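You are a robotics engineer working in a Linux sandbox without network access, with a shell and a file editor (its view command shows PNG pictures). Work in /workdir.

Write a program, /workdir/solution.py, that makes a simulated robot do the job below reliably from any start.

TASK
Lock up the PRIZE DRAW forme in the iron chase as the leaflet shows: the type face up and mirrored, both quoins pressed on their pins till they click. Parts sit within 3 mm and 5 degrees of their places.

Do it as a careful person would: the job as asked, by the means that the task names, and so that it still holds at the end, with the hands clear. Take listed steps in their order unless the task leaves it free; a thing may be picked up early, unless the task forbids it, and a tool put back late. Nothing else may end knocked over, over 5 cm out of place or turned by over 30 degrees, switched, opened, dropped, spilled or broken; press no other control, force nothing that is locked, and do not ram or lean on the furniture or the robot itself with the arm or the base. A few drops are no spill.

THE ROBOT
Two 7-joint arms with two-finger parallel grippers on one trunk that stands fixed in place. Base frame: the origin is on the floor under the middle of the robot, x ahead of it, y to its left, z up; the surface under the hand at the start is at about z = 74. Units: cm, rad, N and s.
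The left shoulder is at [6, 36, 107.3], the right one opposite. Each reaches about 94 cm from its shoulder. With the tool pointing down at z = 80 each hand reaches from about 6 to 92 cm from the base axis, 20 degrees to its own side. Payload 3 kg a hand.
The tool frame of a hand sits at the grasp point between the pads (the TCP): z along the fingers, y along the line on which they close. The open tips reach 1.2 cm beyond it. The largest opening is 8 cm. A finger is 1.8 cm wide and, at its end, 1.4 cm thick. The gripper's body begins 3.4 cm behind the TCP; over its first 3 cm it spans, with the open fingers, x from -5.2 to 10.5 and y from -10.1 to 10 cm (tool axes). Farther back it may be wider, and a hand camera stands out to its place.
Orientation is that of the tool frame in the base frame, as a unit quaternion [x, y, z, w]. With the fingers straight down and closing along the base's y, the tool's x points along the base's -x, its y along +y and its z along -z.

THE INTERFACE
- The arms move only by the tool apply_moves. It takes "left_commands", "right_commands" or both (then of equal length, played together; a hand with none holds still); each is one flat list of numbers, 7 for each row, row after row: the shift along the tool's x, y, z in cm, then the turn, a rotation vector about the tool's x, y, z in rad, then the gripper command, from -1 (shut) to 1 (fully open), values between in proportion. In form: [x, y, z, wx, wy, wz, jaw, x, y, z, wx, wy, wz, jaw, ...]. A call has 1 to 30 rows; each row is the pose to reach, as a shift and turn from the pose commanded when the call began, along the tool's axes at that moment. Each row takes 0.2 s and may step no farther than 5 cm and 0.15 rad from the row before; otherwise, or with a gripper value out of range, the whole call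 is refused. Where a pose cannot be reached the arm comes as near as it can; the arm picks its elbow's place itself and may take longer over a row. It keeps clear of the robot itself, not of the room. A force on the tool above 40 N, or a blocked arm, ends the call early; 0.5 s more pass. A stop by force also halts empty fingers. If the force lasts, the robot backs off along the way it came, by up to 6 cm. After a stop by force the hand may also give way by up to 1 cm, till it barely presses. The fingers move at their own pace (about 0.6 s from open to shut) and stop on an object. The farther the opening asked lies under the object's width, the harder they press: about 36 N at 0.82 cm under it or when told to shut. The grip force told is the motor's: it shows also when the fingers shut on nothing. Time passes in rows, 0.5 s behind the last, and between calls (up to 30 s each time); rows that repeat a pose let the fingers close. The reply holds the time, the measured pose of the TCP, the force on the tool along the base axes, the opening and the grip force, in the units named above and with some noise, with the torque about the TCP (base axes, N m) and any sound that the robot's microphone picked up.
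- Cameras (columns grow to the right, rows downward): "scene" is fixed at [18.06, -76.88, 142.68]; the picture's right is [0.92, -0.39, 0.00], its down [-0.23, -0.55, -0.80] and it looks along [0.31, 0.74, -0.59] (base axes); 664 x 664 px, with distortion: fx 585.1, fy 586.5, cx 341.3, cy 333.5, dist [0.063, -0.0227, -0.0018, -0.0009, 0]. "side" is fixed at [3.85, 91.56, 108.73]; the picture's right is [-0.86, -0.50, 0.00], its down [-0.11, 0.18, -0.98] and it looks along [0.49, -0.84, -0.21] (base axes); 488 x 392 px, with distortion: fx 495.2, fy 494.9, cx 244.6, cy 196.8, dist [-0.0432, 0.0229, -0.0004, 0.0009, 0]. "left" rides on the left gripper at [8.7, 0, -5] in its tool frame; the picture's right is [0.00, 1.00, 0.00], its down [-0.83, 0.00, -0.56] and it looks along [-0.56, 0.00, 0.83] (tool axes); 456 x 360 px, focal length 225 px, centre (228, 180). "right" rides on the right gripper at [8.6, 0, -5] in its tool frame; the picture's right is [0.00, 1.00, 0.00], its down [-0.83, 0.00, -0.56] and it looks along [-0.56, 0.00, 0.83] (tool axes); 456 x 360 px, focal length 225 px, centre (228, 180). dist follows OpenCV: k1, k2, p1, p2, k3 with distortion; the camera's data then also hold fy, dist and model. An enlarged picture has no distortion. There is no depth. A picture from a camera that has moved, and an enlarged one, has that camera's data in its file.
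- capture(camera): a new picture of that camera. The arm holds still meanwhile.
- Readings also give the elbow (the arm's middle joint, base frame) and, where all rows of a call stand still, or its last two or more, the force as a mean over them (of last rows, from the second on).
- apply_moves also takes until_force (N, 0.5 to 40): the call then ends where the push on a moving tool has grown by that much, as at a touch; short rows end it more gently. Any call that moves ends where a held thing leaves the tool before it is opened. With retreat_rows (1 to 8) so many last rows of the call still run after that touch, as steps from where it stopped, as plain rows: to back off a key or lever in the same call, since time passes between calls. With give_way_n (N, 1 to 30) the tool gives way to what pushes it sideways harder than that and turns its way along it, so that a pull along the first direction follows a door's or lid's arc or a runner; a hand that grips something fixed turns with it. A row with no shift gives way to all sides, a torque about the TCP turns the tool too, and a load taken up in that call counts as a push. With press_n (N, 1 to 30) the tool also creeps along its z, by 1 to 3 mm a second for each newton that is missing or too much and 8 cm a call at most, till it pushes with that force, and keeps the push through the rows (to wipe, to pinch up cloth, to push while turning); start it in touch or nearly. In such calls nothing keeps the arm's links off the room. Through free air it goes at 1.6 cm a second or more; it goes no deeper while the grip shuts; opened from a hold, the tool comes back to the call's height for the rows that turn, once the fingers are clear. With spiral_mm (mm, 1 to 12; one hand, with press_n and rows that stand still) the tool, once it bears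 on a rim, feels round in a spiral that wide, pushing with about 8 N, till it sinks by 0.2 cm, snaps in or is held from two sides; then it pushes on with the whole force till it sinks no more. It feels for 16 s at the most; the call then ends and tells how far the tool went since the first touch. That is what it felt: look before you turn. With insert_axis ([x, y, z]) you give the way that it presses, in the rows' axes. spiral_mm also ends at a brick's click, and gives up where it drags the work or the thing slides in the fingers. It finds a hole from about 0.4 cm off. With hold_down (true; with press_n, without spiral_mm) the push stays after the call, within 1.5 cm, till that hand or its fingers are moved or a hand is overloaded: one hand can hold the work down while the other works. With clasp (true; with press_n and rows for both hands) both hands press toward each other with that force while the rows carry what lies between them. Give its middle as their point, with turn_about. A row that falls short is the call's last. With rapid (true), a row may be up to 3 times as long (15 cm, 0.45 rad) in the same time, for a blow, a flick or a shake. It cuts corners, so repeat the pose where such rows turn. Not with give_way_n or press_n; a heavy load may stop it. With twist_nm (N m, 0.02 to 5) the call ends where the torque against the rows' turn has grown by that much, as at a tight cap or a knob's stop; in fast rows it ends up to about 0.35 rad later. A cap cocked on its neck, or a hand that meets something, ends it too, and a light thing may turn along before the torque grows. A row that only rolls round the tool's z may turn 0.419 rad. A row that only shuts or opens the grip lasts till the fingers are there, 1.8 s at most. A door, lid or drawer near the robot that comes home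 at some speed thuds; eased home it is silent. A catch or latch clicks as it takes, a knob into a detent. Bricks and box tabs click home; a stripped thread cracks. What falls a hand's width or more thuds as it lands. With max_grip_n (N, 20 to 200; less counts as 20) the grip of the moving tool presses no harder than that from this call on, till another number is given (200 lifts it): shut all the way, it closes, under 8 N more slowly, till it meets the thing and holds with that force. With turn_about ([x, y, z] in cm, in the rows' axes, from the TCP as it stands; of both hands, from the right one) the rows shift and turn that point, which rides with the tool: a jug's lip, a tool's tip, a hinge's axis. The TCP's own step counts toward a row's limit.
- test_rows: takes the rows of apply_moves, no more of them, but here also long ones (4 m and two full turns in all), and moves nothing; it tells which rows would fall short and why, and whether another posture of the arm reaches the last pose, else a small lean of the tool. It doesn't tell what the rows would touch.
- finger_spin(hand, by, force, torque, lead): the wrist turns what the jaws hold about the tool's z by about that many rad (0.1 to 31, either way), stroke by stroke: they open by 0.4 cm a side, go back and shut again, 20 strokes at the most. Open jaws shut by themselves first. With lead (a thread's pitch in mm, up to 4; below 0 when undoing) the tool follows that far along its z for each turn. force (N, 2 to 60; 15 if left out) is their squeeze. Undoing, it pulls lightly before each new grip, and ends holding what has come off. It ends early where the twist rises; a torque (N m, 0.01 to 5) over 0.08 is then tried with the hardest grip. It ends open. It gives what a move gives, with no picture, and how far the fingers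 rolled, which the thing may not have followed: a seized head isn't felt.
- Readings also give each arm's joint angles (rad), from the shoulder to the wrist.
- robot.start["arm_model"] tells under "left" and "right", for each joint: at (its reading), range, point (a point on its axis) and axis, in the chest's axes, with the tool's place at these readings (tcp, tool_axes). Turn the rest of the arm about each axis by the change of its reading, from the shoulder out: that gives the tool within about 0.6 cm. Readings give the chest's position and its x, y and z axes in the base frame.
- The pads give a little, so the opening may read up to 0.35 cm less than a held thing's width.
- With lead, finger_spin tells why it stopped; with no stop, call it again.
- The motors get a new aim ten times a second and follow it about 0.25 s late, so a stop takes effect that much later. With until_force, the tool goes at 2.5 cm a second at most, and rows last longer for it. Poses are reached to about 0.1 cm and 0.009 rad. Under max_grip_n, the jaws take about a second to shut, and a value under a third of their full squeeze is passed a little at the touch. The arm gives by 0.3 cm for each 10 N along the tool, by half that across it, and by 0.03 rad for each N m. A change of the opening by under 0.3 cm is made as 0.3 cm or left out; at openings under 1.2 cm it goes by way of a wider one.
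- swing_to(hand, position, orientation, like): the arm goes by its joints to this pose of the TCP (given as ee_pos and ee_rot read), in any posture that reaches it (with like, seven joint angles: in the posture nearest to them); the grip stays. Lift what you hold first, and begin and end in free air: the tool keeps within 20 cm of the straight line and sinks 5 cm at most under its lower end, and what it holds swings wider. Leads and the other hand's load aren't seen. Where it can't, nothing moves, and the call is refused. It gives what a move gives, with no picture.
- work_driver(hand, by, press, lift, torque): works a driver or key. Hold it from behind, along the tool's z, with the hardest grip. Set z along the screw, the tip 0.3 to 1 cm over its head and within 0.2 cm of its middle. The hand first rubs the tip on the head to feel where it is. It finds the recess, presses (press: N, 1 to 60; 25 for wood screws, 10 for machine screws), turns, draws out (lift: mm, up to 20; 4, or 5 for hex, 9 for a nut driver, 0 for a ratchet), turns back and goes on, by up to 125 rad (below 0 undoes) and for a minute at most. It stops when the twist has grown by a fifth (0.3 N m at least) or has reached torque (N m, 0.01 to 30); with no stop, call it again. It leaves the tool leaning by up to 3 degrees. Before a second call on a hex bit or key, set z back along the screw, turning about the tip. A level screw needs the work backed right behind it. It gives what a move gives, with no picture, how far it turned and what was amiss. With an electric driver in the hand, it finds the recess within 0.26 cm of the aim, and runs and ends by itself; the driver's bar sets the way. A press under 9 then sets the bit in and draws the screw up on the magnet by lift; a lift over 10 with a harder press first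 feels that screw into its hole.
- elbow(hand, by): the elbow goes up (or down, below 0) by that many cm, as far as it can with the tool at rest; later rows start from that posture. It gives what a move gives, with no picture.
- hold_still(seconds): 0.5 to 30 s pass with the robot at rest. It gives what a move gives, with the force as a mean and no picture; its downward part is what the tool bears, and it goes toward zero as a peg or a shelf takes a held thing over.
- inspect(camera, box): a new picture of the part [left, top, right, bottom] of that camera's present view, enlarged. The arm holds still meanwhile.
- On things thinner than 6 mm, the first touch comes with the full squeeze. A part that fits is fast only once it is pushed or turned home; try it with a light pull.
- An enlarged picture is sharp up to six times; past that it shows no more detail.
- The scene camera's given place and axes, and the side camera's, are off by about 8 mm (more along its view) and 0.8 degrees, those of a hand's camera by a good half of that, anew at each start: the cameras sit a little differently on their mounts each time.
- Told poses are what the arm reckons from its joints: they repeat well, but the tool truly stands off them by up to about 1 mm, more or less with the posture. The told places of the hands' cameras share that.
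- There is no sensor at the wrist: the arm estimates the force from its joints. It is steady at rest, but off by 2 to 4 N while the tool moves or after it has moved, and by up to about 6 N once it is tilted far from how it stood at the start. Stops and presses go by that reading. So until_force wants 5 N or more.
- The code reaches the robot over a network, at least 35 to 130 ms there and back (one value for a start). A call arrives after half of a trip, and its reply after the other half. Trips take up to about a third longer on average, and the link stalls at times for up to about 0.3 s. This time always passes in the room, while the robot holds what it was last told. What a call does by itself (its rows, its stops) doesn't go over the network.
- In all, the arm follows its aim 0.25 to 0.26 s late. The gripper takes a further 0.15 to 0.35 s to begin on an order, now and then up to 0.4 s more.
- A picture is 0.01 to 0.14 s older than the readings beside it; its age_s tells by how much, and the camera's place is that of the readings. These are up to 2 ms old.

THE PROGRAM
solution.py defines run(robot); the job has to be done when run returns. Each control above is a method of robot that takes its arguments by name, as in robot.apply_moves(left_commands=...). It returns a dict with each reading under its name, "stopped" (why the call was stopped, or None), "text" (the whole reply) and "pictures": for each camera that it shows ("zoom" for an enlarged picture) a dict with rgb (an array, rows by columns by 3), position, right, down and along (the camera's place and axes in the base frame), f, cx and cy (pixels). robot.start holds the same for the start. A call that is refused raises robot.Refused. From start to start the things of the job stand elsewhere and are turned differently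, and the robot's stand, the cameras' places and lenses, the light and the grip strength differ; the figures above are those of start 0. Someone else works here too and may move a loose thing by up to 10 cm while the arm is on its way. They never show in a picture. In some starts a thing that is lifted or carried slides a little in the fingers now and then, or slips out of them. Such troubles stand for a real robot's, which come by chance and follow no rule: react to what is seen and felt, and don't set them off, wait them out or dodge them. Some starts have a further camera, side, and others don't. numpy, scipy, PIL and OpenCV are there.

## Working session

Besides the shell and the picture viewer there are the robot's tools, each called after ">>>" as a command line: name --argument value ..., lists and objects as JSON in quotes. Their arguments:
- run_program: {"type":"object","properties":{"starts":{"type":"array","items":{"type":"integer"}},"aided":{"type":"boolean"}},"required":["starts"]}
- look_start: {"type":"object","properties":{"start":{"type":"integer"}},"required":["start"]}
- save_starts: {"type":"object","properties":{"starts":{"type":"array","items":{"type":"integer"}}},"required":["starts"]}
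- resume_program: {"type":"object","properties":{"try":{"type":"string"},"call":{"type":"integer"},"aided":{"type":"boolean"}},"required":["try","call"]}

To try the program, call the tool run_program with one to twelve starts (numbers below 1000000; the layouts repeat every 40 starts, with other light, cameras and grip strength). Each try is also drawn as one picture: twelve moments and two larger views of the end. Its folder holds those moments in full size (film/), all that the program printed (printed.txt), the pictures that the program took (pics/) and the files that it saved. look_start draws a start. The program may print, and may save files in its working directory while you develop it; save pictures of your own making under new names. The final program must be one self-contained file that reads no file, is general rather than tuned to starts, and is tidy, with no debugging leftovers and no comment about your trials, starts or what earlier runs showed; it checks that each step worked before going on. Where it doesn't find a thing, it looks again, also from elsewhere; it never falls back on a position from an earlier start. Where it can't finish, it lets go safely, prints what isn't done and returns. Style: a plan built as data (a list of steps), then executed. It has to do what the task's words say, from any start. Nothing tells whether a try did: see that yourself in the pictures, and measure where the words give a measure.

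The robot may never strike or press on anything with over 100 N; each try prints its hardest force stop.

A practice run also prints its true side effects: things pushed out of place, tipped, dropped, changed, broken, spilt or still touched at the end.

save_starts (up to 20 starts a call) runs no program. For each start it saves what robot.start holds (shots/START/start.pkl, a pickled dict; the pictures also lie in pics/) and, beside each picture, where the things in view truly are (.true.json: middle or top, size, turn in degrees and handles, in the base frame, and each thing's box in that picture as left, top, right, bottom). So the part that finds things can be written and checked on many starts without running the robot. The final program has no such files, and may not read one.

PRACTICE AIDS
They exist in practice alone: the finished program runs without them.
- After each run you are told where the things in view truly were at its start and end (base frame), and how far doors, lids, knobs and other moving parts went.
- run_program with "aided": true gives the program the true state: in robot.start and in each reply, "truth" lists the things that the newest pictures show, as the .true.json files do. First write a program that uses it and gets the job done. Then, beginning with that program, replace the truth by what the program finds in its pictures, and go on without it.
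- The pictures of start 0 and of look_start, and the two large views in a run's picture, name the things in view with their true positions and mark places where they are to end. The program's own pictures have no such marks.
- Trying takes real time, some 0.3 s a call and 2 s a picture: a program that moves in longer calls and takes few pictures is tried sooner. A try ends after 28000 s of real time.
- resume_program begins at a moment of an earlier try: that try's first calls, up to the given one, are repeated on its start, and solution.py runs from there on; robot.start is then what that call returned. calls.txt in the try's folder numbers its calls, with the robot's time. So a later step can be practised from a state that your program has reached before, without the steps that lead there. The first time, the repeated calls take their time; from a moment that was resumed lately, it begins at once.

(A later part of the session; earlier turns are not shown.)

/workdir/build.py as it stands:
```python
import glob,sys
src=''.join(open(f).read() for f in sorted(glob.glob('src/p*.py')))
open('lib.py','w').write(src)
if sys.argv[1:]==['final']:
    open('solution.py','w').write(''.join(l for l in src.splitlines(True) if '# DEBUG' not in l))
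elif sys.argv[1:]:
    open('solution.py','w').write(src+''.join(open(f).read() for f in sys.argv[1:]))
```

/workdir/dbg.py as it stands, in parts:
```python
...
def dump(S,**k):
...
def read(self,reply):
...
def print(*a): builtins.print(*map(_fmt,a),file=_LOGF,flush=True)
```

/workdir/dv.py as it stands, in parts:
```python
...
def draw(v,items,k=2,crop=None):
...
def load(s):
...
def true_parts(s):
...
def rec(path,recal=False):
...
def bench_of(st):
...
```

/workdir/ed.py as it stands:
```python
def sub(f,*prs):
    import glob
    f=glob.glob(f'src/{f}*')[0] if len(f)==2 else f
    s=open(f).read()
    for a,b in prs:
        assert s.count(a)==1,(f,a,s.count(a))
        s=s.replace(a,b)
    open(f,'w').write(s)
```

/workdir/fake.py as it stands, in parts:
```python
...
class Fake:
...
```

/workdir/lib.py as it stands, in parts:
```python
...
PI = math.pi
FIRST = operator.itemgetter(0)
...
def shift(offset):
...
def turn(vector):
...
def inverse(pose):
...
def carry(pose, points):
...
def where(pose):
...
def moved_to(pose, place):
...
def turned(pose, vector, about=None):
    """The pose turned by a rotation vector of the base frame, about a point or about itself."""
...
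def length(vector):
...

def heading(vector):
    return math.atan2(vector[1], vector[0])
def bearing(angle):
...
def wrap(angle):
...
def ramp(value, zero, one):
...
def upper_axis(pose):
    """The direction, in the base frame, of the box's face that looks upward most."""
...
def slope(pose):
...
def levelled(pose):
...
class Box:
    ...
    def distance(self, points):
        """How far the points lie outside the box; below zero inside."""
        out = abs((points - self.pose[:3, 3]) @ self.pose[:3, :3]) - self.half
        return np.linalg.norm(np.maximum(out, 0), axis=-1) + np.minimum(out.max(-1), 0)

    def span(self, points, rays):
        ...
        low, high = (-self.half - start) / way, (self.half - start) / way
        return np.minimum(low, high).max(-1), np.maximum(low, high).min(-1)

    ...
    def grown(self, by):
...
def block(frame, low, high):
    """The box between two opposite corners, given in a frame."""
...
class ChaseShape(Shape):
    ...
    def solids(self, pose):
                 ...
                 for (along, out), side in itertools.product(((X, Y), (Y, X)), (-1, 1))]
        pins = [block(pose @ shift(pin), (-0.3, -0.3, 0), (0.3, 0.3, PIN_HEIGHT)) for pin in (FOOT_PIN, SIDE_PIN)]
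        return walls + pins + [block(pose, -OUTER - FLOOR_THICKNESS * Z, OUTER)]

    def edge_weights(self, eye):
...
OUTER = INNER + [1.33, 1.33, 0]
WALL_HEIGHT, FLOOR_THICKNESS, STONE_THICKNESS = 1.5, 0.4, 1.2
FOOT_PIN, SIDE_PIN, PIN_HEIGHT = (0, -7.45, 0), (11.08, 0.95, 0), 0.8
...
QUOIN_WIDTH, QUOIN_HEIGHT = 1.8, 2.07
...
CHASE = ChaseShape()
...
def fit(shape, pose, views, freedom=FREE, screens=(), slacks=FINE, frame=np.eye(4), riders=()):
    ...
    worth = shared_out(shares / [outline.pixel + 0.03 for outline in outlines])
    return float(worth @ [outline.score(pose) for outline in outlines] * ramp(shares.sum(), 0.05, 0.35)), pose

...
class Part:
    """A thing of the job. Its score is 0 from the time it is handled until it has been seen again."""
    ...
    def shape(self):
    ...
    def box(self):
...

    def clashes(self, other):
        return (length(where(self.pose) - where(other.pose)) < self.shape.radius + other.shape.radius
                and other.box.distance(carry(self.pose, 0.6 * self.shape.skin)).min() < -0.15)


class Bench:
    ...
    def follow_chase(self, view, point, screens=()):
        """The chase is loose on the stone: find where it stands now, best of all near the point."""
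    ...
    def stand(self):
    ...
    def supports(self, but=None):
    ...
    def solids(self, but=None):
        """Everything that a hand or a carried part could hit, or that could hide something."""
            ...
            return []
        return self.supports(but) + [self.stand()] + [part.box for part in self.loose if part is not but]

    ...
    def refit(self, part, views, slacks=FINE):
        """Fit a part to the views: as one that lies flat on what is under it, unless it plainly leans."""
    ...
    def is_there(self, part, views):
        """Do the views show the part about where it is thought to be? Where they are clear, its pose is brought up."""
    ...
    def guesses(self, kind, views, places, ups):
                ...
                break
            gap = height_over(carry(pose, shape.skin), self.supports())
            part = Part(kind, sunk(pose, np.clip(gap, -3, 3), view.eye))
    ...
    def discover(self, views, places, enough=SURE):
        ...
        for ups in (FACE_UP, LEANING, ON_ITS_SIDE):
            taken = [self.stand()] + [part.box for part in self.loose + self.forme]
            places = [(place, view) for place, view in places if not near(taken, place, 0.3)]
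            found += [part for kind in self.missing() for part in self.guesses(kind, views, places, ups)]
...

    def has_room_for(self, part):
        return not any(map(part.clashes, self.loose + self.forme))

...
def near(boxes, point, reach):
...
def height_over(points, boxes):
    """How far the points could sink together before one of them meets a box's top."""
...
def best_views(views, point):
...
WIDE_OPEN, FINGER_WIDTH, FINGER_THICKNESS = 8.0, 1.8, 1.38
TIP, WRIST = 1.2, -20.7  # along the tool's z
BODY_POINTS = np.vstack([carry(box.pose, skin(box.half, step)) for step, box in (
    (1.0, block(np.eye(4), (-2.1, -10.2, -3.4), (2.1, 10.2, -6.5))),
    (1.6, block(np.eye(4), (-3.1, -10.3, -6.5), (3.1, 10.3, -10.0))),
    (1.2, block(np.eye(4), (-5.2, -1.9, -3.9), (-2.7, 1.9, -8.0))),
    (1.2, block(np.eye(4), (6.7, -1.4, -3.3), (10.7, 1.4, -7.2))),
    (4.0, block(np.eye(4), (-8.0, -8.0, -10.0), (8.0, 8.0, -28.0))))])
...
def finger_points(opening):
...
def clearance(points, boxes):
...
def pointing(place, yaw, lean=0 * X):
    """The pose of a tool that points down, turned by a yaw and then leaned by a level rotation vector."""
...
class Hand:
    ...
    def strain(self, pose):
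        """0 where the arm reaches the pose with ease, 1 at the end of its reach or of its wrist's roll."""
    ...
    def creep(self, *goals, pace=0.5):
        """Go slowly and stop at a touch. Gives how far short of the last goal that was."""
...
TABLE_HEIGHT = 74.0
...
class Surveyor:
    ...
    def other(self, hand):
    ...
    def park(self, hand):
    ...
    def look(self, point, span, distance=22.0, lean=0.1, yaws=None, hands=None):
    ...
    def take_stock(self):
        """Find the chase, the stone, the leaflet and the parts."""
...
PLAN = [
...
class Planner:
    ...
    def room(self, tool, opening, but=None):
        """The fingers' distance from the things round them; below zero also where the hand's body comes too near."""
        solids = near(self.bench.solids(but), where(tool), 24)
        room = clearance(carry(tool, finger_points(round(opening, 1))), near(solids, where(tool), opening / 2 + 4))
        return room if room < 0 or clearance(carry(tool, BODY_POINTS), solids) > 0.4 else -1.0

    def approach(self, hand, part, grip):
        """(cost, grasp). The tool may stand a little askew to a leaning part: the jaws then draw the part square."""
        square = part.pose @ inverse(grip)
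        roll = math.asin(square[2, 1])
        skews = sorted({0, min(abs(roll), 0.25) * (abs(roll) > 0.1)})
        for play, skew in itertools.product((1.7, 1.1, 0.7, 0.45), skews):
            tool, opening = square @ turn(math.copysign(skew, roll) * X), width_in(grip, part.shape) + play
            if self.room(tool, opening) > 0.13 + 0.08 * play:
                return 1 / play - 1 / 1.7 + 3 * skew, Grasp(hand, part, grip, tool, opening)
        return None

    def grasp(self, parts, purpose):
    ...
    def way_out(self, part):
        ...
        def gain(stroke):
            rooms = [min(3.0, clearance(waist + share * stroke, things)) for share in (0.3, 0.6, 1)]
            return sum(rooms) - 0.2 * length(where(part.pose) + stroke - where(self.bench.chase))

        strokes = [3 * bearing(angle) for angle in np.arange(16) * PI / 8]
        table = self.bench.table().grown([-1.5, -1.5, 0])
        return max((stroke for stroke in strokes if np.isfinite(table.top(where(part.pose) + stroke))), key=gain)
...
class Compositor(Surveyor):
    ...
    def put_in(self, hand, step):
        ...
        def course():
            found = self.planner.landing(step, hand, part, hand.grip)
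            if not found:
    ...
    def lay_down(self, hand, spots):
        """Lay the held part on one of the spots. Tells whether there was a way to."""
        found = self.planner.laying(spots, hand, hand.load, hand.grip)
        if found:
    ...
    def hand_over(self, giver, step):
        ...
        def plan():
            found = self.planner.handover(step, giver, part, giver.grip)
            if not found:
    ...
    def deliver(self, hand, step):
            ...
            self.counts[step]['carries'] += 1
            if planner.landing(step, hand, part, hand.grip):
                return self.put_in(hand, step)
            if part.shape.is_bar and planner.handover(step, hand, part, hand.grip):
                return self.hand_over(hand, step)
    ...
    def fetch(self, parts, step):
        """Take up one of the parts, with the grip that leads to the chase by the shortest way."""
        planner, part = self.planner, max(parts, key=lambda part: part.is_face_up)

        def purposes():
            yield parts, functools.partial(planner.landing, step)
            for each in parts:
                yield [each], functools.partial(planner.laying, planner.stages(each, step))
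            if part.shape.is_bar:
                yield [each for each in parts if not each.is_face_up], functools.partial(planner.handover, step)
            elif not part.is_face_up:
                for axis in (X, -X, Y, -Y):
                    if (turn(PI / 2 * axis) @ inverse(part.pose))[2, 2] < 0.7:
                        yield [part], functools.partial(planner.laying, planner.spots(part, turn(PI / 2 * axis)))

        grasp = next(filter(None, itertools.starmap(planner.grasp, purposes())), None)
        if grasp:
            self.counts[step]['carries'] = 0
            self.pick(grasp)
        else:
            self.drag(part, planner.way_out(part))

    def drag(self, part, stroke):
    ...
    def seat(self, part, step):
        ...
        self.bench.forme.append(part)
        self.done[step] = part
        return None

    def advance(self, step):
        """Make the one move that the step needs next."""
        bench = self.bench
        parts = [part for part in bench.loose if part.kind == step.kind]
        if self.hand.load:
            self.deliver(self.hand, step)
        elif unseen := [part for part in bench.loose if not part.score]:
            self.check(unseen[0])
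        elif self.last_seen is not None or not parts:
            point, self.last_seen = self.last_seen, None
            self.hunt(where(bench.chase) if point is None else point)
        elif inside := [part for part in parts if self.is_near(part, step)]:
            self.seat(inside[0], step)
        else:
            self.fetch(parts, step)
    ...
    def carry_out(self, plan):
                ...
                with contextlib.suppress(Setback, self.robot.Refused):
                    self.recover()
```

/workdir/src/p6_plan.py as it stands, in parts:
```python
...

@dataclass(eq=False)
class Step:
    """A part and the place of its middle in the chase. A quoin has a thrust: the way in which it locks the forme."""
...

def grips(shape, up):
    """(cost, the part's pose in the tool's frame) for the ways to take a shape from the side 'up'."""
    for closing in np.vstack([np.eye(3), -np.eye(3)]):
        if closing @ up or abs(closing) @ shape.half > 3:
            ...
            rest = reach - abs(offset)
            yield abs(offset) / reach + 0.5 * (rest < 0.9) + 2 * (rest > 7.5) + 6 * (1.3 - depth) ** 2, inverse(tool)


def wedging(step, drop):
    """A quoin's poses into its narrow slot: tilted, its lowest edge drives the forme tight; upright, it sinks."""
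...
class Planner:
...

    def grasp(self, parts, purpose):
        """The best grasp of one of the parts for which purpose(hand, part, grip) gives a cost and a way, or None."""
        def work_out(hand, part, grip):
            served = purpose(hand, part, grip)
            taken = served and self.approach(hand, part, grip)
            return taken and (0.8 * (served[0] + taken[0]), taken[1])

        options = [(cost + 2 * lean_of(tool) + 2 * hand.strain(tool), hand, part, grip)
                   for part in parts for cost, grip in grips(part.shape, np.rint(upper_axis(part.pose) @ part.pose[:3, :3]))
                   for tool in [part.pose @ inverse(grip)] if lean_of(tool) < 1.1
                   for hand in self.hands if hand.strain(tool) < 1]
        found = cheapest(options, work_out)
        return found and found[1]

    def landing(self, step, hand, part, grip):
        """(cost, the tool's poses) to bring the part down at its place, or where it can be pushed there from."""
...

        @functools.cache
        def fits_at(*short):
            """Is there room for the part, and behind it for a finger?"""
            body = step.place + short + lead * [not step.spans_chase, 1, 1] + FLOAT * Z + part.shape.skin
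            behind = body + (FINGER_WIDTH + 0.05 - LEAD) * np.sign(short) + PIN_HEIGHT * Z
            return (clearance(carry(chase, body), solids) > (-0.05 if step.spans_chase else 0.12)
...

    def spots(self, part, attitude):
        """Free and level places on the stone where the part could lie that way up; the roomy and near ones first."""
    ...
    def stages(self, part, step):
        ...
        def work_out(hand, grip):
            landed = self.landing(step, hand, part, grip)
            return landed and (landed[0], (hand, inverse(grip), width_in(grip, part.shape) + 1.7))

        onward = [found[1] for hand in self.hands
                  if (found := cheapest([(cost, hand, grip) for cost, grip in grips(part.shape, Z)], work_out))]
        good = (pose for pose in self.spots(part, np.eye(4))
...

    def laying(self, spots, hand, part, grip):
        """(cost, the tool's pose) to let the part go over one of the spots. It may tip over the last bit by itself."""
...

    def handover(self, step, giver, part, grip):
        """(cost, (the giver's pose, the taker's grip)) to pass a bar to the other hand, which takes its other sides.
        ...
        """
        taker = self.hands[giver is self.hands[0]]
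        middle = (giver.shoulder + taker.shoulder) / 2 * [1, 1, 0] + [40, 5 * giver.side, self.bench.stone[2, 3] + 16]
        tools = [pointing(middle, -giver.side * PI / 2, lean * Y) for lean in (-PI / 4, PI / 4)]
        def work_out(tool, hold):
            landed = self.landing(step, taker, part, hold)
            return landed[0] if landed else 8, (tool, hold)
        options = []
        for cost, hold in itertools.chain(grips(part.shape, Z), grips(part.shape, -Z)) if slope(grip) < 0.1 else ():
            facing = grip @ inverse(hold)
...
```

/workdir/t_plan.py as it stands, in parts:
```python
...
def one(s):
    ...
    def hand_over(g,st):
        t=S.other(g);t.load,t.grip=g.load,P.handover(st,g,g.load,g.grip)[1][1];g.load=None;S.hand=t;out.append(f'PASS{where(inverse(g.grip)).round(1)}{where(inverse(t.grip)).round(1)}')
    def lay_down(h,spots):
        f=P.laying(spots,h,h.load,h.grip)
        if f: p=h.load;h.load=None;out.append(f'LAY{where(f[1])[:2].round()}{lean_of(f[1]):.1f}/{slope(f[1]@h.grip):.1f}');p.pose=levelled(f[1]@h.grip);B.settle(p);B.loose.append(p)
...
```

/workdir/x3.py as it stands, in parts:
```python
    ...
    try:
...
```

```bash
cd /workdir && kill -- -$(cat /tmp/bash_jobs.1000/53723b1c01ac/pid); cat /tmp/bash_jobs.1000/53723b1c01ac/stdout | tail -n +6; python - <<'E'
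import cProfile,pstats,t_plan
cProfile.run('t_plan.one(5)','p.out')
pstats.Stats('p.out').sort_stats('cumtime').print_stats(22)
E
```

```text
Sun Jan  3 02:45:35 2027    p.out

         33702728 function calls (33700353 primitive calls) in 143.940 seconds

   Ordered by: cumulative time
   List reduced from 218 to 22 due to restriction <22>

   ncalls  tottime  percall  cumtime  percall filename:lineno(function)
        1    0.000    0.000  143.941  143.941 {built-in method builtins.exec}
        1    0.000    0.000  143.941  143.941 <string>:1(<module>)
        1    0.001    0.001  143.941  143.941 /workdir/t_plan.py:4(one)
       18    0.001    0.000  143.209    7.956 /workdir/lib.py:1706(fetch)
       18    0.003    0.000  143.207    7.956 {built-in method builtins.next}
       18    0.063    0.004  143.204    7.956 /workdir/lib.py:1348(grasp)
  2390/36    0.217    0.000  141.766    3.938 /workdir/lib.py:1267(cheapest)
     2763    0.092    0.000  141.045    0.051 /workdir/lib.py:1350(work_out)
     2781    0.337    0.000  135.446    0.049 /workdir/lib.py:1362(landing)
    34846    1.393    0.000  131.721    0.004 /workdir/lib.py:1386(work_out)
  5496471   69.675    0.000   69.675    0.000 {method 'reduce' of 'numpy.ufunc' objects}
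  1338047   20.732    0.000   65.712    0.000 /workdir/lib.py:114(distance)
    38420    1.536    0.000   62.184    0.002 /workdir/lib.py:870(height_over)
    56014    0.892    0.000   61.783    0.001 /workdir/lib.py:907(clearance)
   635924    3.574    0.000   59.024    0.000 /workdir/lib.py:130(top)
   635924   21.465    0.000   55.335    0.000 /workdir/lib.py:119(span)
    24926    0.961    0.000   47.347    0.002 /workdir/lib.py:1378(fits_at)
  1973971    1.094    0.000   41.536    0.000 {method 'max' of 'numpy.ndarray' objects}
     7828    0.109    0.000   24.601    0.003 /workdir/lib.py:1331(room)
  2184199    1.081    0.000   20.617    0.000 {method 'min' of 'numpy.ndarray' objects}
```

```bash
cd /workdir && python - <<'E'
from ed import sub
sub('p1',("return np.linalg.norm(np.maximum(out, 0), axis=-1) + np.minimum(out.max(-1), 0)","return np.sqrt(np.maximum(out, 0) ** 2 @ (X + Y + Z)) + np.minimum(largest(out), 0)"),
("return np.minimum(low, high).max(-1), np.maximum(low, high).min(-1)","return largest(np.minimum(low, high)), -largest(-np.maximum(low, high))"),
("def heading(vector):",'''def largest(vectors):
    return np.maximum(np.maximum(vectors[..., 0], vectors[..., 1]), vectors[..., 2])


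def heading(vector):'''))
s=open('src/p6_plan.py').read()
a=s.index("    def landing(self, step, hand");b=s.index("    def spots(")
s=s[:a]+s[b:]
a=s.index("def wedging(");b=s.index("@dataclass(eq=False)\nclass Grasp")
s=s[:a]+'''class Landing:
    """The ways to bring a part down at its place in the chase, or short of it where it can be pushed there."""

    def __init__(self, planner, part, step):
        self.planner, self.part, self.step, self.chase = planner, part, step, planner.bench.chase
        self.solids = near(planner.bench.solids(part), carry(self.chase, step.place), part.shape.radius + 5)
        self.padded = [box.grown(np.array([0.17, 0.17, 0.15])) for box in self.solids]
        self.lead, self.shorts, self.known = 0 * X, [0 * X], {}
        if not step.on_pin:
            self.lead, gaps = -LEAD * PACK, (0, 0.55, 1.0, 1.6, 1.8)
            self.shorts = list(filter(self.fits, [x * X - y * Y for x in gaps for y in gaps]))

    def fits(self, short):
        """Is there room for the part so far short of its place, and behind it for a finger?"""
        step = self.step
        body = step.place + short + self.lead * [not step.spans_chase, 1, 1] + FLOAT * Z + self.part.shape.skin
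        behind = body + (FINGER_WIDTH + 0.05 - LEAD) * np.sign(short) + PIN_HEIGHT * Z
        return (clearance(carry(self.chase, body), self.solids) > (-0.05 if step.spans_chase else 0.12)
                and clearance(carry(self.chase, behind), self.solids) > -0.05)

    def __call__(self, hand, grip):
        """(cost, the tool's poses) for the part held like this, or None."""
        options, width = [], width_in(grip, self.part.shape)
        for hold in (twin @ inverse(grip) for twin in self.part.shape.twins):
            tool = self.chase @ shift(self.step.place) @ hold
            if lean_of(tool) < 0.7 and hand.strain(tool) < 1 and not (self.step.on_pin and width > QUOIN_WIDTH):
                cost = 4 * lean_of(tool) + 2 * hand.strain(tool)
                options += [(cost + 0.5 * (abs(short) + (short != 0)).sum(), hold, width, short) for short in self.shorts]
        return cheapest(options, self.recall)

    def recall(self, hold, width, short):
        key = (*hold.round(3).flat, *short)
        if key not in self.known:
            self.known[key] = self.course(hold, width, short)
        return self.known[key]

    def course(self, hold, width, short):
        """The part goes as deep as the fingers allow, and drops the rest of the way when it is let go."""
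        step, place, drop = self.step, self.step.place + short, FLOAT
        for at, opening in ((place + self.lead, width), (place, width + RELEASE)):
            tool = self.chase @ shift(at) @ hold
            under = near(self.padded, where(tool), opening / 2 + 4)
            drop = max(drop, -height_over(carry(tool, finger_points(round(opening, 1))), under))
        entry = shift(place + self.lead + drop * Z)
        end = shift(place - self.lead / LEAD * OVERSHOOT * (short == 0) + drop * Z)
        if drop > (PIN_HEIGHT - 0.25 if step.on_pin else 1.05):
            return None
        poses = self.wedging(drop) if step.on_pin else self.dipping(entry, end, hold, drop) if step.spans_chase else [entry, end]
        if poses and self.planner.room(self.chase @ end @ hold, width, self.part) >= 0:
            return 4 * drop ** 2, [self.chase @ pose @ hold for pose in poses]
        return None

    def dipping(self, entry, end, hold, drop):
        """A bar as long as the chase: its left end dips in first and finds the wall."""
        reach, low = self.part.shape.half[0], min(drop, 0.45)
        rest, tilt = (drop - low) / (reach + hold[0, 3]), (WALL_HEIGHT + 0.45 - low) / (2 * reach)
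        return rest < tilt and [shift((low - drop) * Z) @ turned(pose, -angle * Y, where(pose) - reach * X)
                                for pose, angle in ((entry, tilt), (end, tilt), (end, rest))]

    def wedging(self, drop):
        """A quoin: tilted, its lowest edge enters the narrow slot and drives the forme tight; upright, it sinks."""
        place, thrust = self.step.place, self.step.thrust
        edge = place * [1, 1, 0] + QUOIN_WIDTH / 2 * thrust
        stations = (-0.3, 1.3, 0.22), (0.22, 1.3, 0.22), (0.22, 1.15, 0), (0, 1.0, 0), (0, drop, 0)
        return [shift(ahead * thrust + height * Z) @ turned(shift(place), tilt * np.cross(Z, thrust), edge)
                for ahead, height, tilt in stations]


'''+s[b:]
open('src/p6_plan.py','w').write(s)
sub('p6',('''    def grasp(self, parts, purpose):
        """The best grasp of one of the parts for which purpose(hand, part, grip) gives a cost and a way, or None."""
        def work_out(hand, part, grip):
            served = purpose(hand, part, grip)
            taken = served and self.approach(hand, part, grip)
            return taken and (0.8 * (served[0] + taken[0]), taken[1])

        options = [(cost + 2 * lean_of(tool) + 2 * hand.strain(tool), hand, part, grip)
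                   for part in parts for cost, grip in grips(part.shape, np.rint(upper_axis(part.pose) @ part.pose[:3, :3]))
                   for tool in [part.pose @ inverse(grip)] if lean_of(tool) < 1.1
                   for hand in self.hands if hand.strain(tool) < 1]
        found = cheapest(options, work_out)
        return found and found[1]
''','''    def grasp(self, part, purpose):
        """(cost, grasp) for the best grasp that serves the purpose, which gives (cost, way) for a hand and a grip."""
        def work_out(hand, grip):
            taken = self.approach(hand, part, grip)
            served = taken and purpose(hand, grip)
            return served and (taken[0] + served[0], taken[1])

        options = []
        for cost, grip in grips(part.shape, np.rint(upper_axis(part.pose) @ part.pose[:3, :3])):
            tool = part.pose @ inverse(grip)
            options += [(cost + 2 * lean_of(tool) + 2 * hand.strain(tool), hand, grip)
                        for hand in self.hands if lean_of(tool) < 1.1 and hand.strain(tool) < 1]
        return cheapest(options, work_out)
'''),
('''            landed = self.landing(step, hand, part, grip)
            return landed and (landed[0], (hand, inverse(grip), width_in(grip, part.shape) + 1.7))

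''','''            landed = landing(hand, grip)
            return landed and (landed[0], (hand, inverse(grip), width_in(grip, part.shape) + 1.7))

        landing = Landing(self, part, step)
'''),
("def laying(self, spots, hand, part, grip):","def laying(self, part, spots, hand, grip):"),
("def handover(self, step, giver, part, grip):","def handover(self, landing, giver, grip):"),
("landed = self.landing(step, taker, part, hold)","landed = landing(taker, hold)"),
("        taker = self.hands[giver is self.hands[0]]\n","        taker, shape = self.hands[giver is self.hands[0]], landing.part.shape\n"),
("for cost, hold in itertools.chain(grips(part.shape, Z), grips(part.shape, -Z)) if slope(grip) < 0.1 else ():","for cost, hold in grips(shape, *Z) + grips(shape, *-Z) if abs(grip[1, 2]) > 0.9 else ():"),
("grips(part.shape, np.rint(upper","grips(part.shape, *np.rint(upper"),
("grips(part.shape, Z)], work_out","grips(part.shape, *Z)], work_out"),
('''def grips(shape, up):
    """(cost, the part's pose in the tool's frame) for the ways to take a shape from the side 'up'."""
''','''@functools.cache
def grips(shape, *up):
    """(cost, the part's pose in the tool's frame) for the ways to take a shape from the side 'up'."""
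    found, up = [], np.array(up)
'''),
('''            yield abs(offset) / reach + 0.5 * (rest < 0.9) + 2 * (rest > 7.5) + 6 * (1.3 - depth) ** 2, inverse(tool)
''','''            cost = abs(offset) / reach + 0.5 * (rest < 0.9) + 2 * (rest > 7.5) + 6 * (1.3 - depth) ** 2
            found.append((cost, inverse(tool)))
    return found
'''))
sub('p7',("found = self.planner.landing(step, hand, part, hand.grip)","found = Landing(self.planner, part, step)(hand, hand.grip)"),
("self.planner.laying(spots, hand, hand.load, hand.grip)","self.planner.laying(hand.load, spots, hand, hand.grip)"),
("self.planner.handover(step, giver, part, giver.grip)","self.planner.handover(Landing(self.planner, part, step), giver, giver.grip)"),
('''            if planner.landing(step, hand, part, hand.grip):''','''            landing = Landing(planner, part, step)
            if landing(hand, hand.grip):'''),
("planner.handover(step, hand, part, hand.grip)","planner.handover(landing, hand, hand.grip)"),
('''        planner, part = self.planner, max(parts, key=lambda part: part.is_face_up)

        def purposes():
            yield parts, functools.partial(planner.landing, step)
            for each in parts:
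                yield [each], functools.partial(planner.laying, planner.stages(each, step))
            if part.shape.is_bar:
                yield [each for each in parts if not each.is_face_up], functools.partial(planner.handover, step)
            elif not part.is_face_up:
                for axis in (X, -X, Y, -Y):
                    if (turn(PI / 2 * axis) @ inverse(part.pose))[2, 2] < 0.7:
                        yield [part], functools.partial(planner.laying, planner.spots(part, turn(PI / 2 * axis)))

        grasp = next(filter(None, itertools.starmap(planner.grasp, purposes())), None)
        if grasp:
            self.counts[step]['carries'] = 0
            self.pick(grasp)
        else:
            self.drag(part, planner.way_out(part))
''','''        for ways in itertools.zip_longest(*[self.planner.grasps(part, step) for part in parts]):
            if any(ways):
                self.counts[step]['carries'] = 0
                return self.pick(min(filter(None, ways), key=FIRST)[1])
        return self.drag(parts[0], self.planner.way_out(parts[0]))
'''))
sub('p6',('''    def spots(self, part, attitude):''','''    def grasps(self, part, step):
        """(cost, grasp) or None for each way to the chase: straight, by a spot on the stone, after being turned over."""
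        landing = Landing(self, part, step)
        yield self.grasp(part, landing) if part.is_face_up else None
        if part.shape.is_bar and not part.is_face_up:
            yield None
            yield self.grasp(part, functools.partial(self.handover, landing))
        else:
            yield self.grasp(part, functools.partial(self.laying, part, self.stages(part, step)))
        is_face_down = part.pose[2, 2] < -0.7 and not part.is_face_up
        attitudes = [turn(PI / 2 * axis) for axis in (X, -X, Y, -Y)] if is_face_down else [levelled(part.pose)]
        for attitude in sorted(attitudes, key=lambda attitude: -sole_height(attitude, part.shape)):
            spots = self.spots(part, moved_to(attitude, 0 * X))[:120]
            yield self.grasp(part, functools.partial(self.laying, part, spots))

    def spots(self, part, attitude):'''))
sub('t_plan.py',("P.handover(st,g,g.load,g.grip)","P.handover(Landing(P,g.load,st),g,g.grip)"),("P.laying(spots,h,h.load,h.grip)","P.laying(h.load,spots,h,h.grip)"))
E
python build.py dbg.py x3.py && time timeout 500 python t_plan.py 3 5 7 12
```

```text
3 |long bar l |short bar l |star l |E l |Z l |I l |R l |P l |reglet r |quad l0.3 |W l |A l |R l |D l |short bar r |long bar DRAG[1.1 2.8 0. ]True DRAG[0. 3. 0.]True DRAG[-0. -3.  0.]True DRAG[0. 3. 0.]True DRAG[-0. -3.  0.]True DRAG[0. 3. 0.]True DRAG[-0. -3.  0.]True FAIL 73s |long quoin r0.4 LAY[44. 32.]0.2/0.0 l |short quoin r0.4
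5 |long bar r |short bar r |star l |E l |Z l0.4 |I l |R l |P l |reglet r |quad l |W l |A r0.3 |R l0.4 |D l |short bar r0.3 |long bar l |long quoin l |short quoin r
7 |long bar r |short bar r |star l |E l |Z l |I l |R r |P l |reglet r |quad DRAG[-3.  0.  0.]False l0.2 14s |W l |A l0.3 |R l |D l |short bar r |long bar r |long quoin l |short quoin r
12 |long bar r |short bar r0.6 LAY[66. -2.]0.4/0.2 l 25s |star l |E l |Z l |I l0.3 LAY[54. 25.]0.8/0.0 l 10s |R l0.3 |P l |reglet r |quad DRAG[-3.  0.  0.]False DRAG[ 1.1 -2.8  0. ]False DRAG[-1.1  2.8  0. ]False DRAG[ 1.1 -2.8  0. ]False DRAG[-1.1  2.8  0. ]False DRAG[ 1.1 -2.8  0. ]False DRAG[-1.1  2.8  0. ]False FAIL 57s |W l |A l |R l |D l |short bar DRAG[3. 0. 0.]True DRAG[0. 3. 0.]True DRAG[2.8 1.1 0. ]False DRAG[-3.  0.  0.]False DRAG[3. 0. 0.]False DRAG[-3.  0.  0.]False DRAG[3. 0. 0.]False FAIL 29s |long bar r |long quoin r |short quoin r0.2
real	4m17.785s
user	6m19.785s
sys	0m0.268s
```

```bash
cd /workdir && python - <<'E'
from dv import *
from fake import Fake
S=Compositor(Fake(3))
for g in S.hands:
  for x in (40,46):
    for lean in(-PI/4,PI/4):
        t=pointing([6+x,5*g.side,91],-g.side*PI/2,lean*Y)
        sh=carry(inverse(t),g.shoulder)+20.7*Z;st=math.hypot(sh[2],length(sh[:2])-8.8);e=.55*sh+t[2,:3]*math.sqrt(max(0,36**2-(st/2)**2))
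        print(g.name,x,t[:3,2],t[:3,0],round(g.strain(t),2),round(st),round(wrap(heading(e)-g.roll_middle),2))
for s in(7,12):
    B0=pickle.load(open(f'v/B{s}.pkl','rb'));print([(where(p.pose),p.score) for p in B0.loose if p.kind=='quad'],[(where(T),t) for k,T,t in true_parts(s) if k=='quad'],where(B0.leaflet))
V,B,R=rec('013_start13');B=bench_of(R['snap']['0'])
q=[p for p in B.loose if p.kind=='quad'][0];T=[T for k,T,t in true_parts(13) if k=='quad'][0]
V=[v for v in V if v.tag=='stock']
print(carry(inverse(B.leaflet),where(q.pose)),B.refit(Part('quad',T),best_views(V[17:],where(T))).score)
mont([draw(v,[(q.shape,q.pose)],2,(where(q.pose),7)) for v in best_views(V,where(q.pose))[:3]]+[draw(v,[],2,(where(T),6)) for v in best_views(V[17:],where(T))[:2]],'o.png',5)
E
```

```text
right 40 [ 0.707  0.    -0.707] [ 0. -1. -0.] 0.0 33 -1.45
right 40 [-0.707  0.    -0.707] [-0. -1. -0.] 0.0 56 0.36
right 46 [ 0.707  0.    -0.707] [ 0. -1. -0.] 0.0 37 -1.33
right 46 [-0.707  0.    -0.707] [-0. -1. -0.] 0.0 61 0.36
left 40 [ 0.707 -0.    -0.707] [ 0.  1. -0.] 0.0 33 1.45
left 40 [-0.707 -0.    -0.707] [-0.  1. -0.] 0.0 56 -0.36
left 46 [ 0.707 -0.    -0.707] [ 0.  1. -0.] 0.0 37 1.33
left 46 [-0.707 -0.    -0.707] [-0.  1. -0.] 0.0 61 -0.36
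[(array([74.44 , 15.863, 74.809]), 0.40349382994019933)] [(array([67. , 44.2, 75.3]), 37)] [73.811 -2.726 74.001]
[(array([85.925,  2.123, 76.133]), np.float64(0.5744652934519457))] [(array([51.2, 23.6, 76. ]), 0)] [86.567  1.988 74.053]
[ 6.272  2.329 -0.502] 0.8532264048685793
```

View /workdir/o.png

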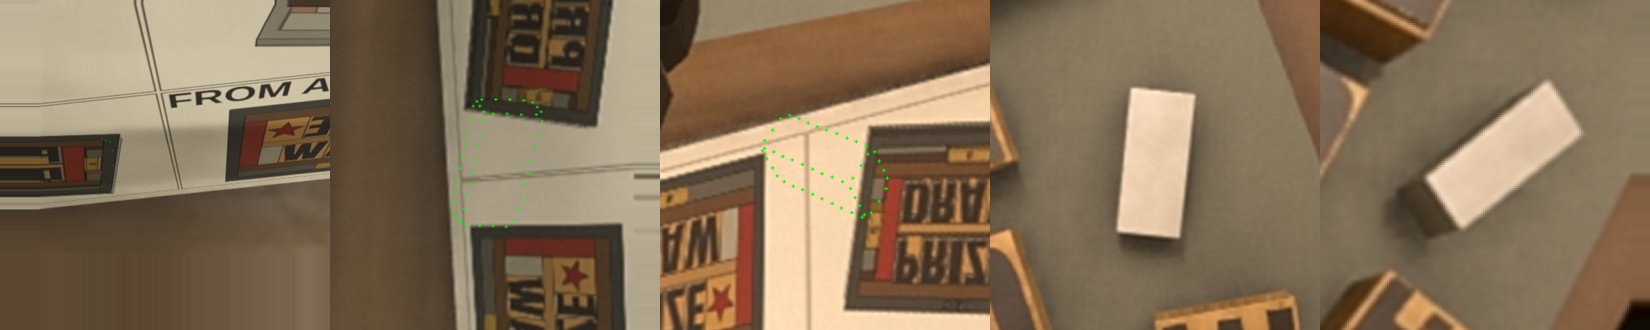

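```bash
cd /workdir && python - <<'E'
from ed import sub
sub('p2',("ramp(shares.sum(), 0.05, 0.35)","ramp(shares.max(), 0.05, 0.35)"))
sub('p3',('''    def clashes(self, other):
        return (length(where(self.pose) - where(other.pose)) < self.shape.radius + other.shape.radius
                and other.box.distance(carry(self.pose, 0.6 * self.shape.skin)).min() < -0.15)
''','''    def clashes(self, box):
        return box.distance(carry(self.pose, 0.6 * self.shape.skin)).min() < -0.15
'''),
("        return not any(map(part.clashes, self.loose + self.forme))","        return not any(map(part.clashes, near(self.taken(), where(part.pose), part.shape.radius)))"),
('''            taken = [self.stand()] + [part.box for part in self.loose + self.forme]
''','''            taken = self.taken()
'''),
('''    def has_room_for(self, part):''','''    def taken(self):
        return [self.stand()] + [part.box for part in self.loose + self.forme]

    def has_room_for(self, part):'''))
E
python build.py dbg.py x3.py; python - <<'E'
from dv import *
from fake import Fake
for s,k in ((3,15),(12,14)):
    B0=pickle.load(open(f'v/B{s}.pkl','rb'));S=Compositor(Fake(s));B=S.bench
    B.chase,B.stone,B.leaflet=B0.chase,B0.stone,B0.leaflet;B.stone[2,3]=B.chase[2,3]-.4
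    st=PLAN[k];B.forme=[Part(q.kind,B.chase@shift(q.place)) for q in PLAN[:k]]
    for p in [p for p in B0.loose if p.kind==st.kind]:
        B.loose=[p];L=Landing(S.planner,p,st)
        print(where(p.pose),p.is_face_up,slope(p.pose),L.shorts,len(S.planner.stages(p,st)),[bool(g) for g in S.planner.grasps(p,st)])
E
python t_det2.py 012 013 | cut -c1-400
```

```text
[58.938 -7.765 75.97 ] True 1.2730685650616082e-06 [array([0., 0., 0.])] 90 [True, True, True]
[38.843 -1.967 74.81 ] True 3.3618552007313166e-07 [array([0., 0., 0.])] 90 [False, False, False]
[ 55.091 -36.316  74.767] True 5.88171313881601e-07 [array([0., 0., 0.]), array([ 0.  , -0.55,  0.  ]), array([ 0., -1.,  0.]), array([ 0. , -1.6,  0. ]), array([ 0. , -1.8,  0. ])] 120 [False, True, True]
[ 84.259 -32.727  74.817] True 0.13055788934664608 [array([0., 0., 0.]), array([ 0.  , -0.55,  0.  ]), array([ 0., -1.,  0.]), array([ 0. , -1.6,  0. ]), array([ 0. , -1.8,  0. ])] 120 [False, False, False]
13 ok15 [0.56 0.73] ['Z(22) MISSED 0.54'] extra ['short quoin 0.61', 'long quoin 0.60'] 41s {'Z': 1} Z0.54@68,44 quad0.20@71,18 quad0.18@71,28 A0.12@46,33 Z0.12@71,44
18 ok14 [0.56 0.66] ['I(0) MISSED 0.52', 'star(20)->star 0.81 e0.41 t19 y0'] extra [] 34s {'I': 1, 'long quoin': 1, 'short quoin': 1} long quoin0.86@74,-10 I0.52@51,30 short quoin0.45@52,-23 long bar0.35@89,-40 short quoin0.24@75,-8 quad0.14@54,-7
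2 ok15 [0.61 0.68] ['R(32) MISSED 0.49'] extra ['long quoin 0.65', 'short quoin 0.62'] 42s {'R': 1} R0.49@68,42 quad0.28@31,3 long bar0.25@67,27 R0.19@31,45 I0.19@64,36 I0.18@59,16
4 ok16 [0.55 0.68] [] extra ['short quoin 0.57'] 32s {'long quoin': 1} long quoin0.72@64,-6 quad0.26@32,45 I0.26@66,28 long bar0.22@45,-39 long quoin0.27@63,-4 quad0.16@44,-7
6 ok15 [0.57 0.66] ['Z(23) MISSED 0.52'] extra ['long quoin 0.62'] 34s {'Z': 1, 'short quoin': 1} short quoin0.53@46,-8 Z0.52@47,44 quad0.31@71,1 long bar0.21@55,-39 I0.18@69,14 long bar0.17@89,-40
13 ok12 [0.56 0.65] ['R(0) MISSED 0.51', 'I(0) MISSED 0.55', 'Z(22) MISSED 0.51', 'short bar(16)->short bar 0.65 e0.37 t12 y4'] extra ['long quoin 0.58'] 57s {'R': 1, 'I': 1, 'Z': 1, 'short quoin': 1} I0.55@63,39 short quoin0.53@51,-15 Z0.51@68,44 R0.51@77,29 quad0.19@71,17 I0.16@65,24
2 ok15 [0.65 0.74] ['R(32) MISSED 0.50'] extra ['long quoin 0.64', 'short quoin 0.62'] 31s {'R': 1} R0.50@68,42 long bar0.30@67,27 R0.35@66,43 I0.21@64,37 I0.19@59,15 reglet0.16@67,48
4 ok14 [0.56 0.7 ] ['I(0) MISSED 0.53', 'D(0) MISSED 0.50'] extra ['short quoin 0.57', 'long quoin 0.55'] 39s {'I': 1, 'D': 1} I0.53@46,31 D0.50@55,40 quad0.23@56,17 I0.22@66,28 long bar0.18@34,-28 quad0.15@56,-9
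6 ok15 [0.57 0.65] ['Z(23) MISSED 0.51'] extra ['long quoin 0.62'] 30s {'Z': 1, 'short quoin': 1} Z0.51@47,44 short quoin0.50@46,-8 quad0.30@71,1 long bar0.27@89,-40 long bar0.21@55,-39 I0.17@69,14
```

```bash
cd /workdir && python - <<'E'
from ed import sub
sub('p1',('''        pins = [block(pose @ shift(pin), (-0.3, -0.3, 0), (0.3, 0.3, PIN_HEIGHT)) for pin in (FOOT_PIN, SIDE_PIN)]
        return walls + pins + [block(pose, -OUTER - FLOOR_THICKNESS * Z, OUTER)]
''','''        return walls + [block(pose, -OUTER - FLOOR_THICKNESS * Z, OUTER)]

    def pins(self, pose):
        return [block(pose @ shift(pin), (-0.3, -0.3, 0), (0.3, 0.3, PIN_HEIGHT)) for pin in (FOOT_PIN, SIDE_PIN)]
'''))
sub('p3',("        return self.supports(but) + [self.stand()] + [part.box for part in self.loose if part is not but]",
"        loose = [part.box for part in self.loose if part is not but]\n        return self.supports(but) + CHASE.pins(self.chase) + [self.stand()] + loose"),
("            gap = height_over(carry(pose, shape.skin), self.supports())","            gap = height_over(carry(pose, shape.skin), [box.grown([-0.4, -0.4, 0]) for box in self.supports()])"))
sub('p6',('''        """(cost, grasp). The tool may stand a little askew to a leaning part: the jaws then draw the part square."""
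        square = part.pose @ inverse(grip)
        roll = math.asin(square[2, 1])
        skews = sorted({0, min(abs(roll), 0.25) * (abs(roll) > 0.1)})
        for play, skew in itertools.product((1.7, 1.1, 0.7, 0.45), skews):
            tool, opening = square @ turn(math.copysign(skew, roll) * X), width_in(grip, part.shape) + play
            if self.room(tool, opening) > 0.13 + 0.08 * play:
                return 1 / play - 1 / 1.7 + 3 * skew, Grasp(hand, part, grip, tool, opening)
        return None
''','''        """(cost, grasp). The tool may stand a little askew to the part: the jaws then draw the part square."""
        def work_out(play, skew):
            tool, opening = tip @ turn(skew * X) @ shift(-TIP / 2 * Z), width_in(grip, part.shape) + play
            if room_among(solids, tool, opening) > 0.13 + 0.08 * play and hand.strain(tool) < 1:
                return 0, Grasp(hand, part, grip, tool, opening)
            return None

        tip = part.pose @ inverse(grip) @ shift(TIP / 2 * Z)
        solids = near(self.bench.solids(), where(tip), 16)
        return cheapest([(1 / play - 1 / 1.7 + 5 * abs(skew), play, skew)
                         for play in (1.7, 1.1, 0.7, 0.45) for skew in (0, -0.26, 0.26)], work_out)
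'''),
('''        """The fingers' distance from the things round them; below zero also where the hand's body comes too near."""
        solids = near(self.bench.solids(but), where(tool), 24)
        room = clearance(carry(tool, finger_points(round(opening, 1))), near(solids, where(tool), opening / 2 + 4))
        return room if room < 0 or clearance(carry(tool, BODY_POINTS), solids) > 0.4 else -1.0
''','''        return room_among(near(self.bench.solids(but), where(tool), 24), tool, opening)
'''),
("near(self.bench.solids(), where(tip), 16)","near(self.bench.solids(), where(tip), 24)"),
('''@functools.cache
def grips(''','''def room_among(solids, tool, opening):
    """The fingers' distance from the solids; below zero also where the hand's body comes too near."""
    room = clearance(carry(tool, finger_points(round(opening, 1))), near(solids, where(tool), opening / 2 + 4))
    return room if room < 0.1 or clearance(carry(tool, BODY_POINTS), solids) > 0.4 else -1.0


@functools.cache
def grips('''),
("self.planner.room(self.chase @ end @ hold, width, self.part) >= 0:","self.planner.room(self.chase @ shift(place + drop * Z) @ hold, width, self.part) > 0.1:"),
("            return sum(rooms) - 0.2 * length(where(part.pose) + stroke - where(self.bench.chase))","            return sum(rooms) - 0.05 * length(where(part.pose) + stroke - where(self.bench.chase))"),
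("        strokes = [3 * bearing(angle) for angle in np.arange(16) * PI / 8]","        strokes = [size * bearing(angle) for angle in np.arange(16) * PI / 8 for size in (0.5, 1, 1.7, 2.6)]"),
("grown([-1.5, -1.5, 0])","grown([-1.0, -1.0, 0])"))
sub('p7',('''        self.done[step] = part
        return None
''','''        self.done[step] = part
        return self.audit() if step.on_pin or step.spans_chase else None

    def audit(self):
        """Look over the whole forme. A step whose part has left its place has to be done again."""
        bench = self.bench
        views = list(filter(None, [self.look(carry(bench.chase, x * X), 10, 22, 0.0) for x in (-7, 7)]))
        for view in views:
            bench.follow_chase(view, where(bench.chase))
        for step, part in list(self.done.items()) if views else ():
            if not (bench.is_there(part, best_views(views, where(part.pose))) and self.is_near(part, step)):
                print(f'the {part.kind} has left its place')
                part.score = 0
                bench.forme.remove(self.done.pop(step))
                bench.loose.append(part)
        print('   audit', max([self.lag(part, step, way) for step, part in self.done.items() for way in (Y, -X)], default=0))  # DEBUG
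'''),
('''                self.counts[step]['carries'] = 0
''','''                self.counts[step]['carries'] = self.counts[step]['clicks'] = 0
'''),
('''        elif inside := [''','''        elif self.counts[step]['tries'] > 10 * (1 + self.counts[step]['audits']):
            self.counts[step]['audits'] += 1
            self.audit()
        elif inside := ['''),
('''                    self.recover()
''','''                    self.recover()

    def withdraw(self):
        """Lay down what is still held, and take the hands clear."""
        for hand in sorted(self.hands, key=lambda hand: bool(hand.load)):
            with contextlib.suppress(Setback, self.robot.Refused):
                if hand.load:
                    self.put_by(hand)
            with contextlib.suppress(Setback, self.robot.Refused):
                if hand.load:
                    hand.creep(moved_to(hand.aim, [*hand.aim[:2, 3], TABLE_HEIGHT]))
                    self.let_go(hand)
                self.park(hand)


def run(robot):
    compositor = Compositor(robot)
    HOOK(compositor)  # DEBUG
    try:
        compositor.take_stock()
        compositor.carry_out(PLAN)
    except (Setback, robot.Refused) as setback:
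        print(f'Giving up: {setback}.')
    finally:
        compositor.withdraw()
        left = [step.kind for step in PLAN if step not in compositor.done]
        print('Not in place: ' + ', '.join(left) + '.' if left else 'The forme is locked up.')
'''))
E
cat > x3.py <<'E'
_run=run;_S=[]
def HOOK(S): _S.append(S);TAG[0]='stock'
def run(robot):
    try: _run(robot)
    except Exception as e: print(traceback.format_exc()[-900:]);builtins.print(repr(e))
    builtins.print('done',len(_S[0].done))
    dump(_S[0])
E
python build.py dbg.py x3.py && timeout 500 python t_plan.py 3 10
```

```text
3 |long bar l |short bar l 10s |star l |E l |Z l |I l |R l |P l |reglet r |quad l0.3 |W l |A l |R l |D l |short bar r |long bar r0.3 |long quoin r0.4 LAY[44. 32.]0.2/0.0 l |short quoin r0.4
10 |long bar l |short bar l |star l |E l0.6 |Z l0.4 |I l |R l |P l |reglet DRAG[0.  2.6 0. ]True DRAG[0.7 1.6 0. ]True DRAG[0.  2.6 0. ]True DRAG[0.  2.6 0. ]True DRAG[0.  2.6 0. ]True DRAG[0.2 0.5 0. ]True DRAG[0.  0.5 0. ]True FAIL 110s |quad DRAG[-2.6  0.   0. ]False l0.4 12s |W l |A l |R l0.4 |D l |short bar r |long bar r |long quoin l0.3 |short quoin FAIL
```

```bash
cd /workdir && python - <<'E'
from dv import *
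B=pickle.load(open('v/B10.pkl','rb'))
for p in B.loose:
    if p.kind=='reglet': print(carry(inverse(B.stone)@p.pose,[[-8.9,0,0],[8.9,0,0]]),p.pose[2,:3])
print([(where(inverse(B.stone)@T),heading((inverse(B.stone)@T)[:3,0]),t) for k,T,t in true_parts(10) if k=='reglet'])
E
```

```text
[[ 22.009 -17.341  -0.5  ]
 [  4.21  -17.305  -0.379]] [0.007 0.538 0.843]
[(array([ 13.055, -17.167,  -0.615]), -0.00042984888775587823, 90)]
```

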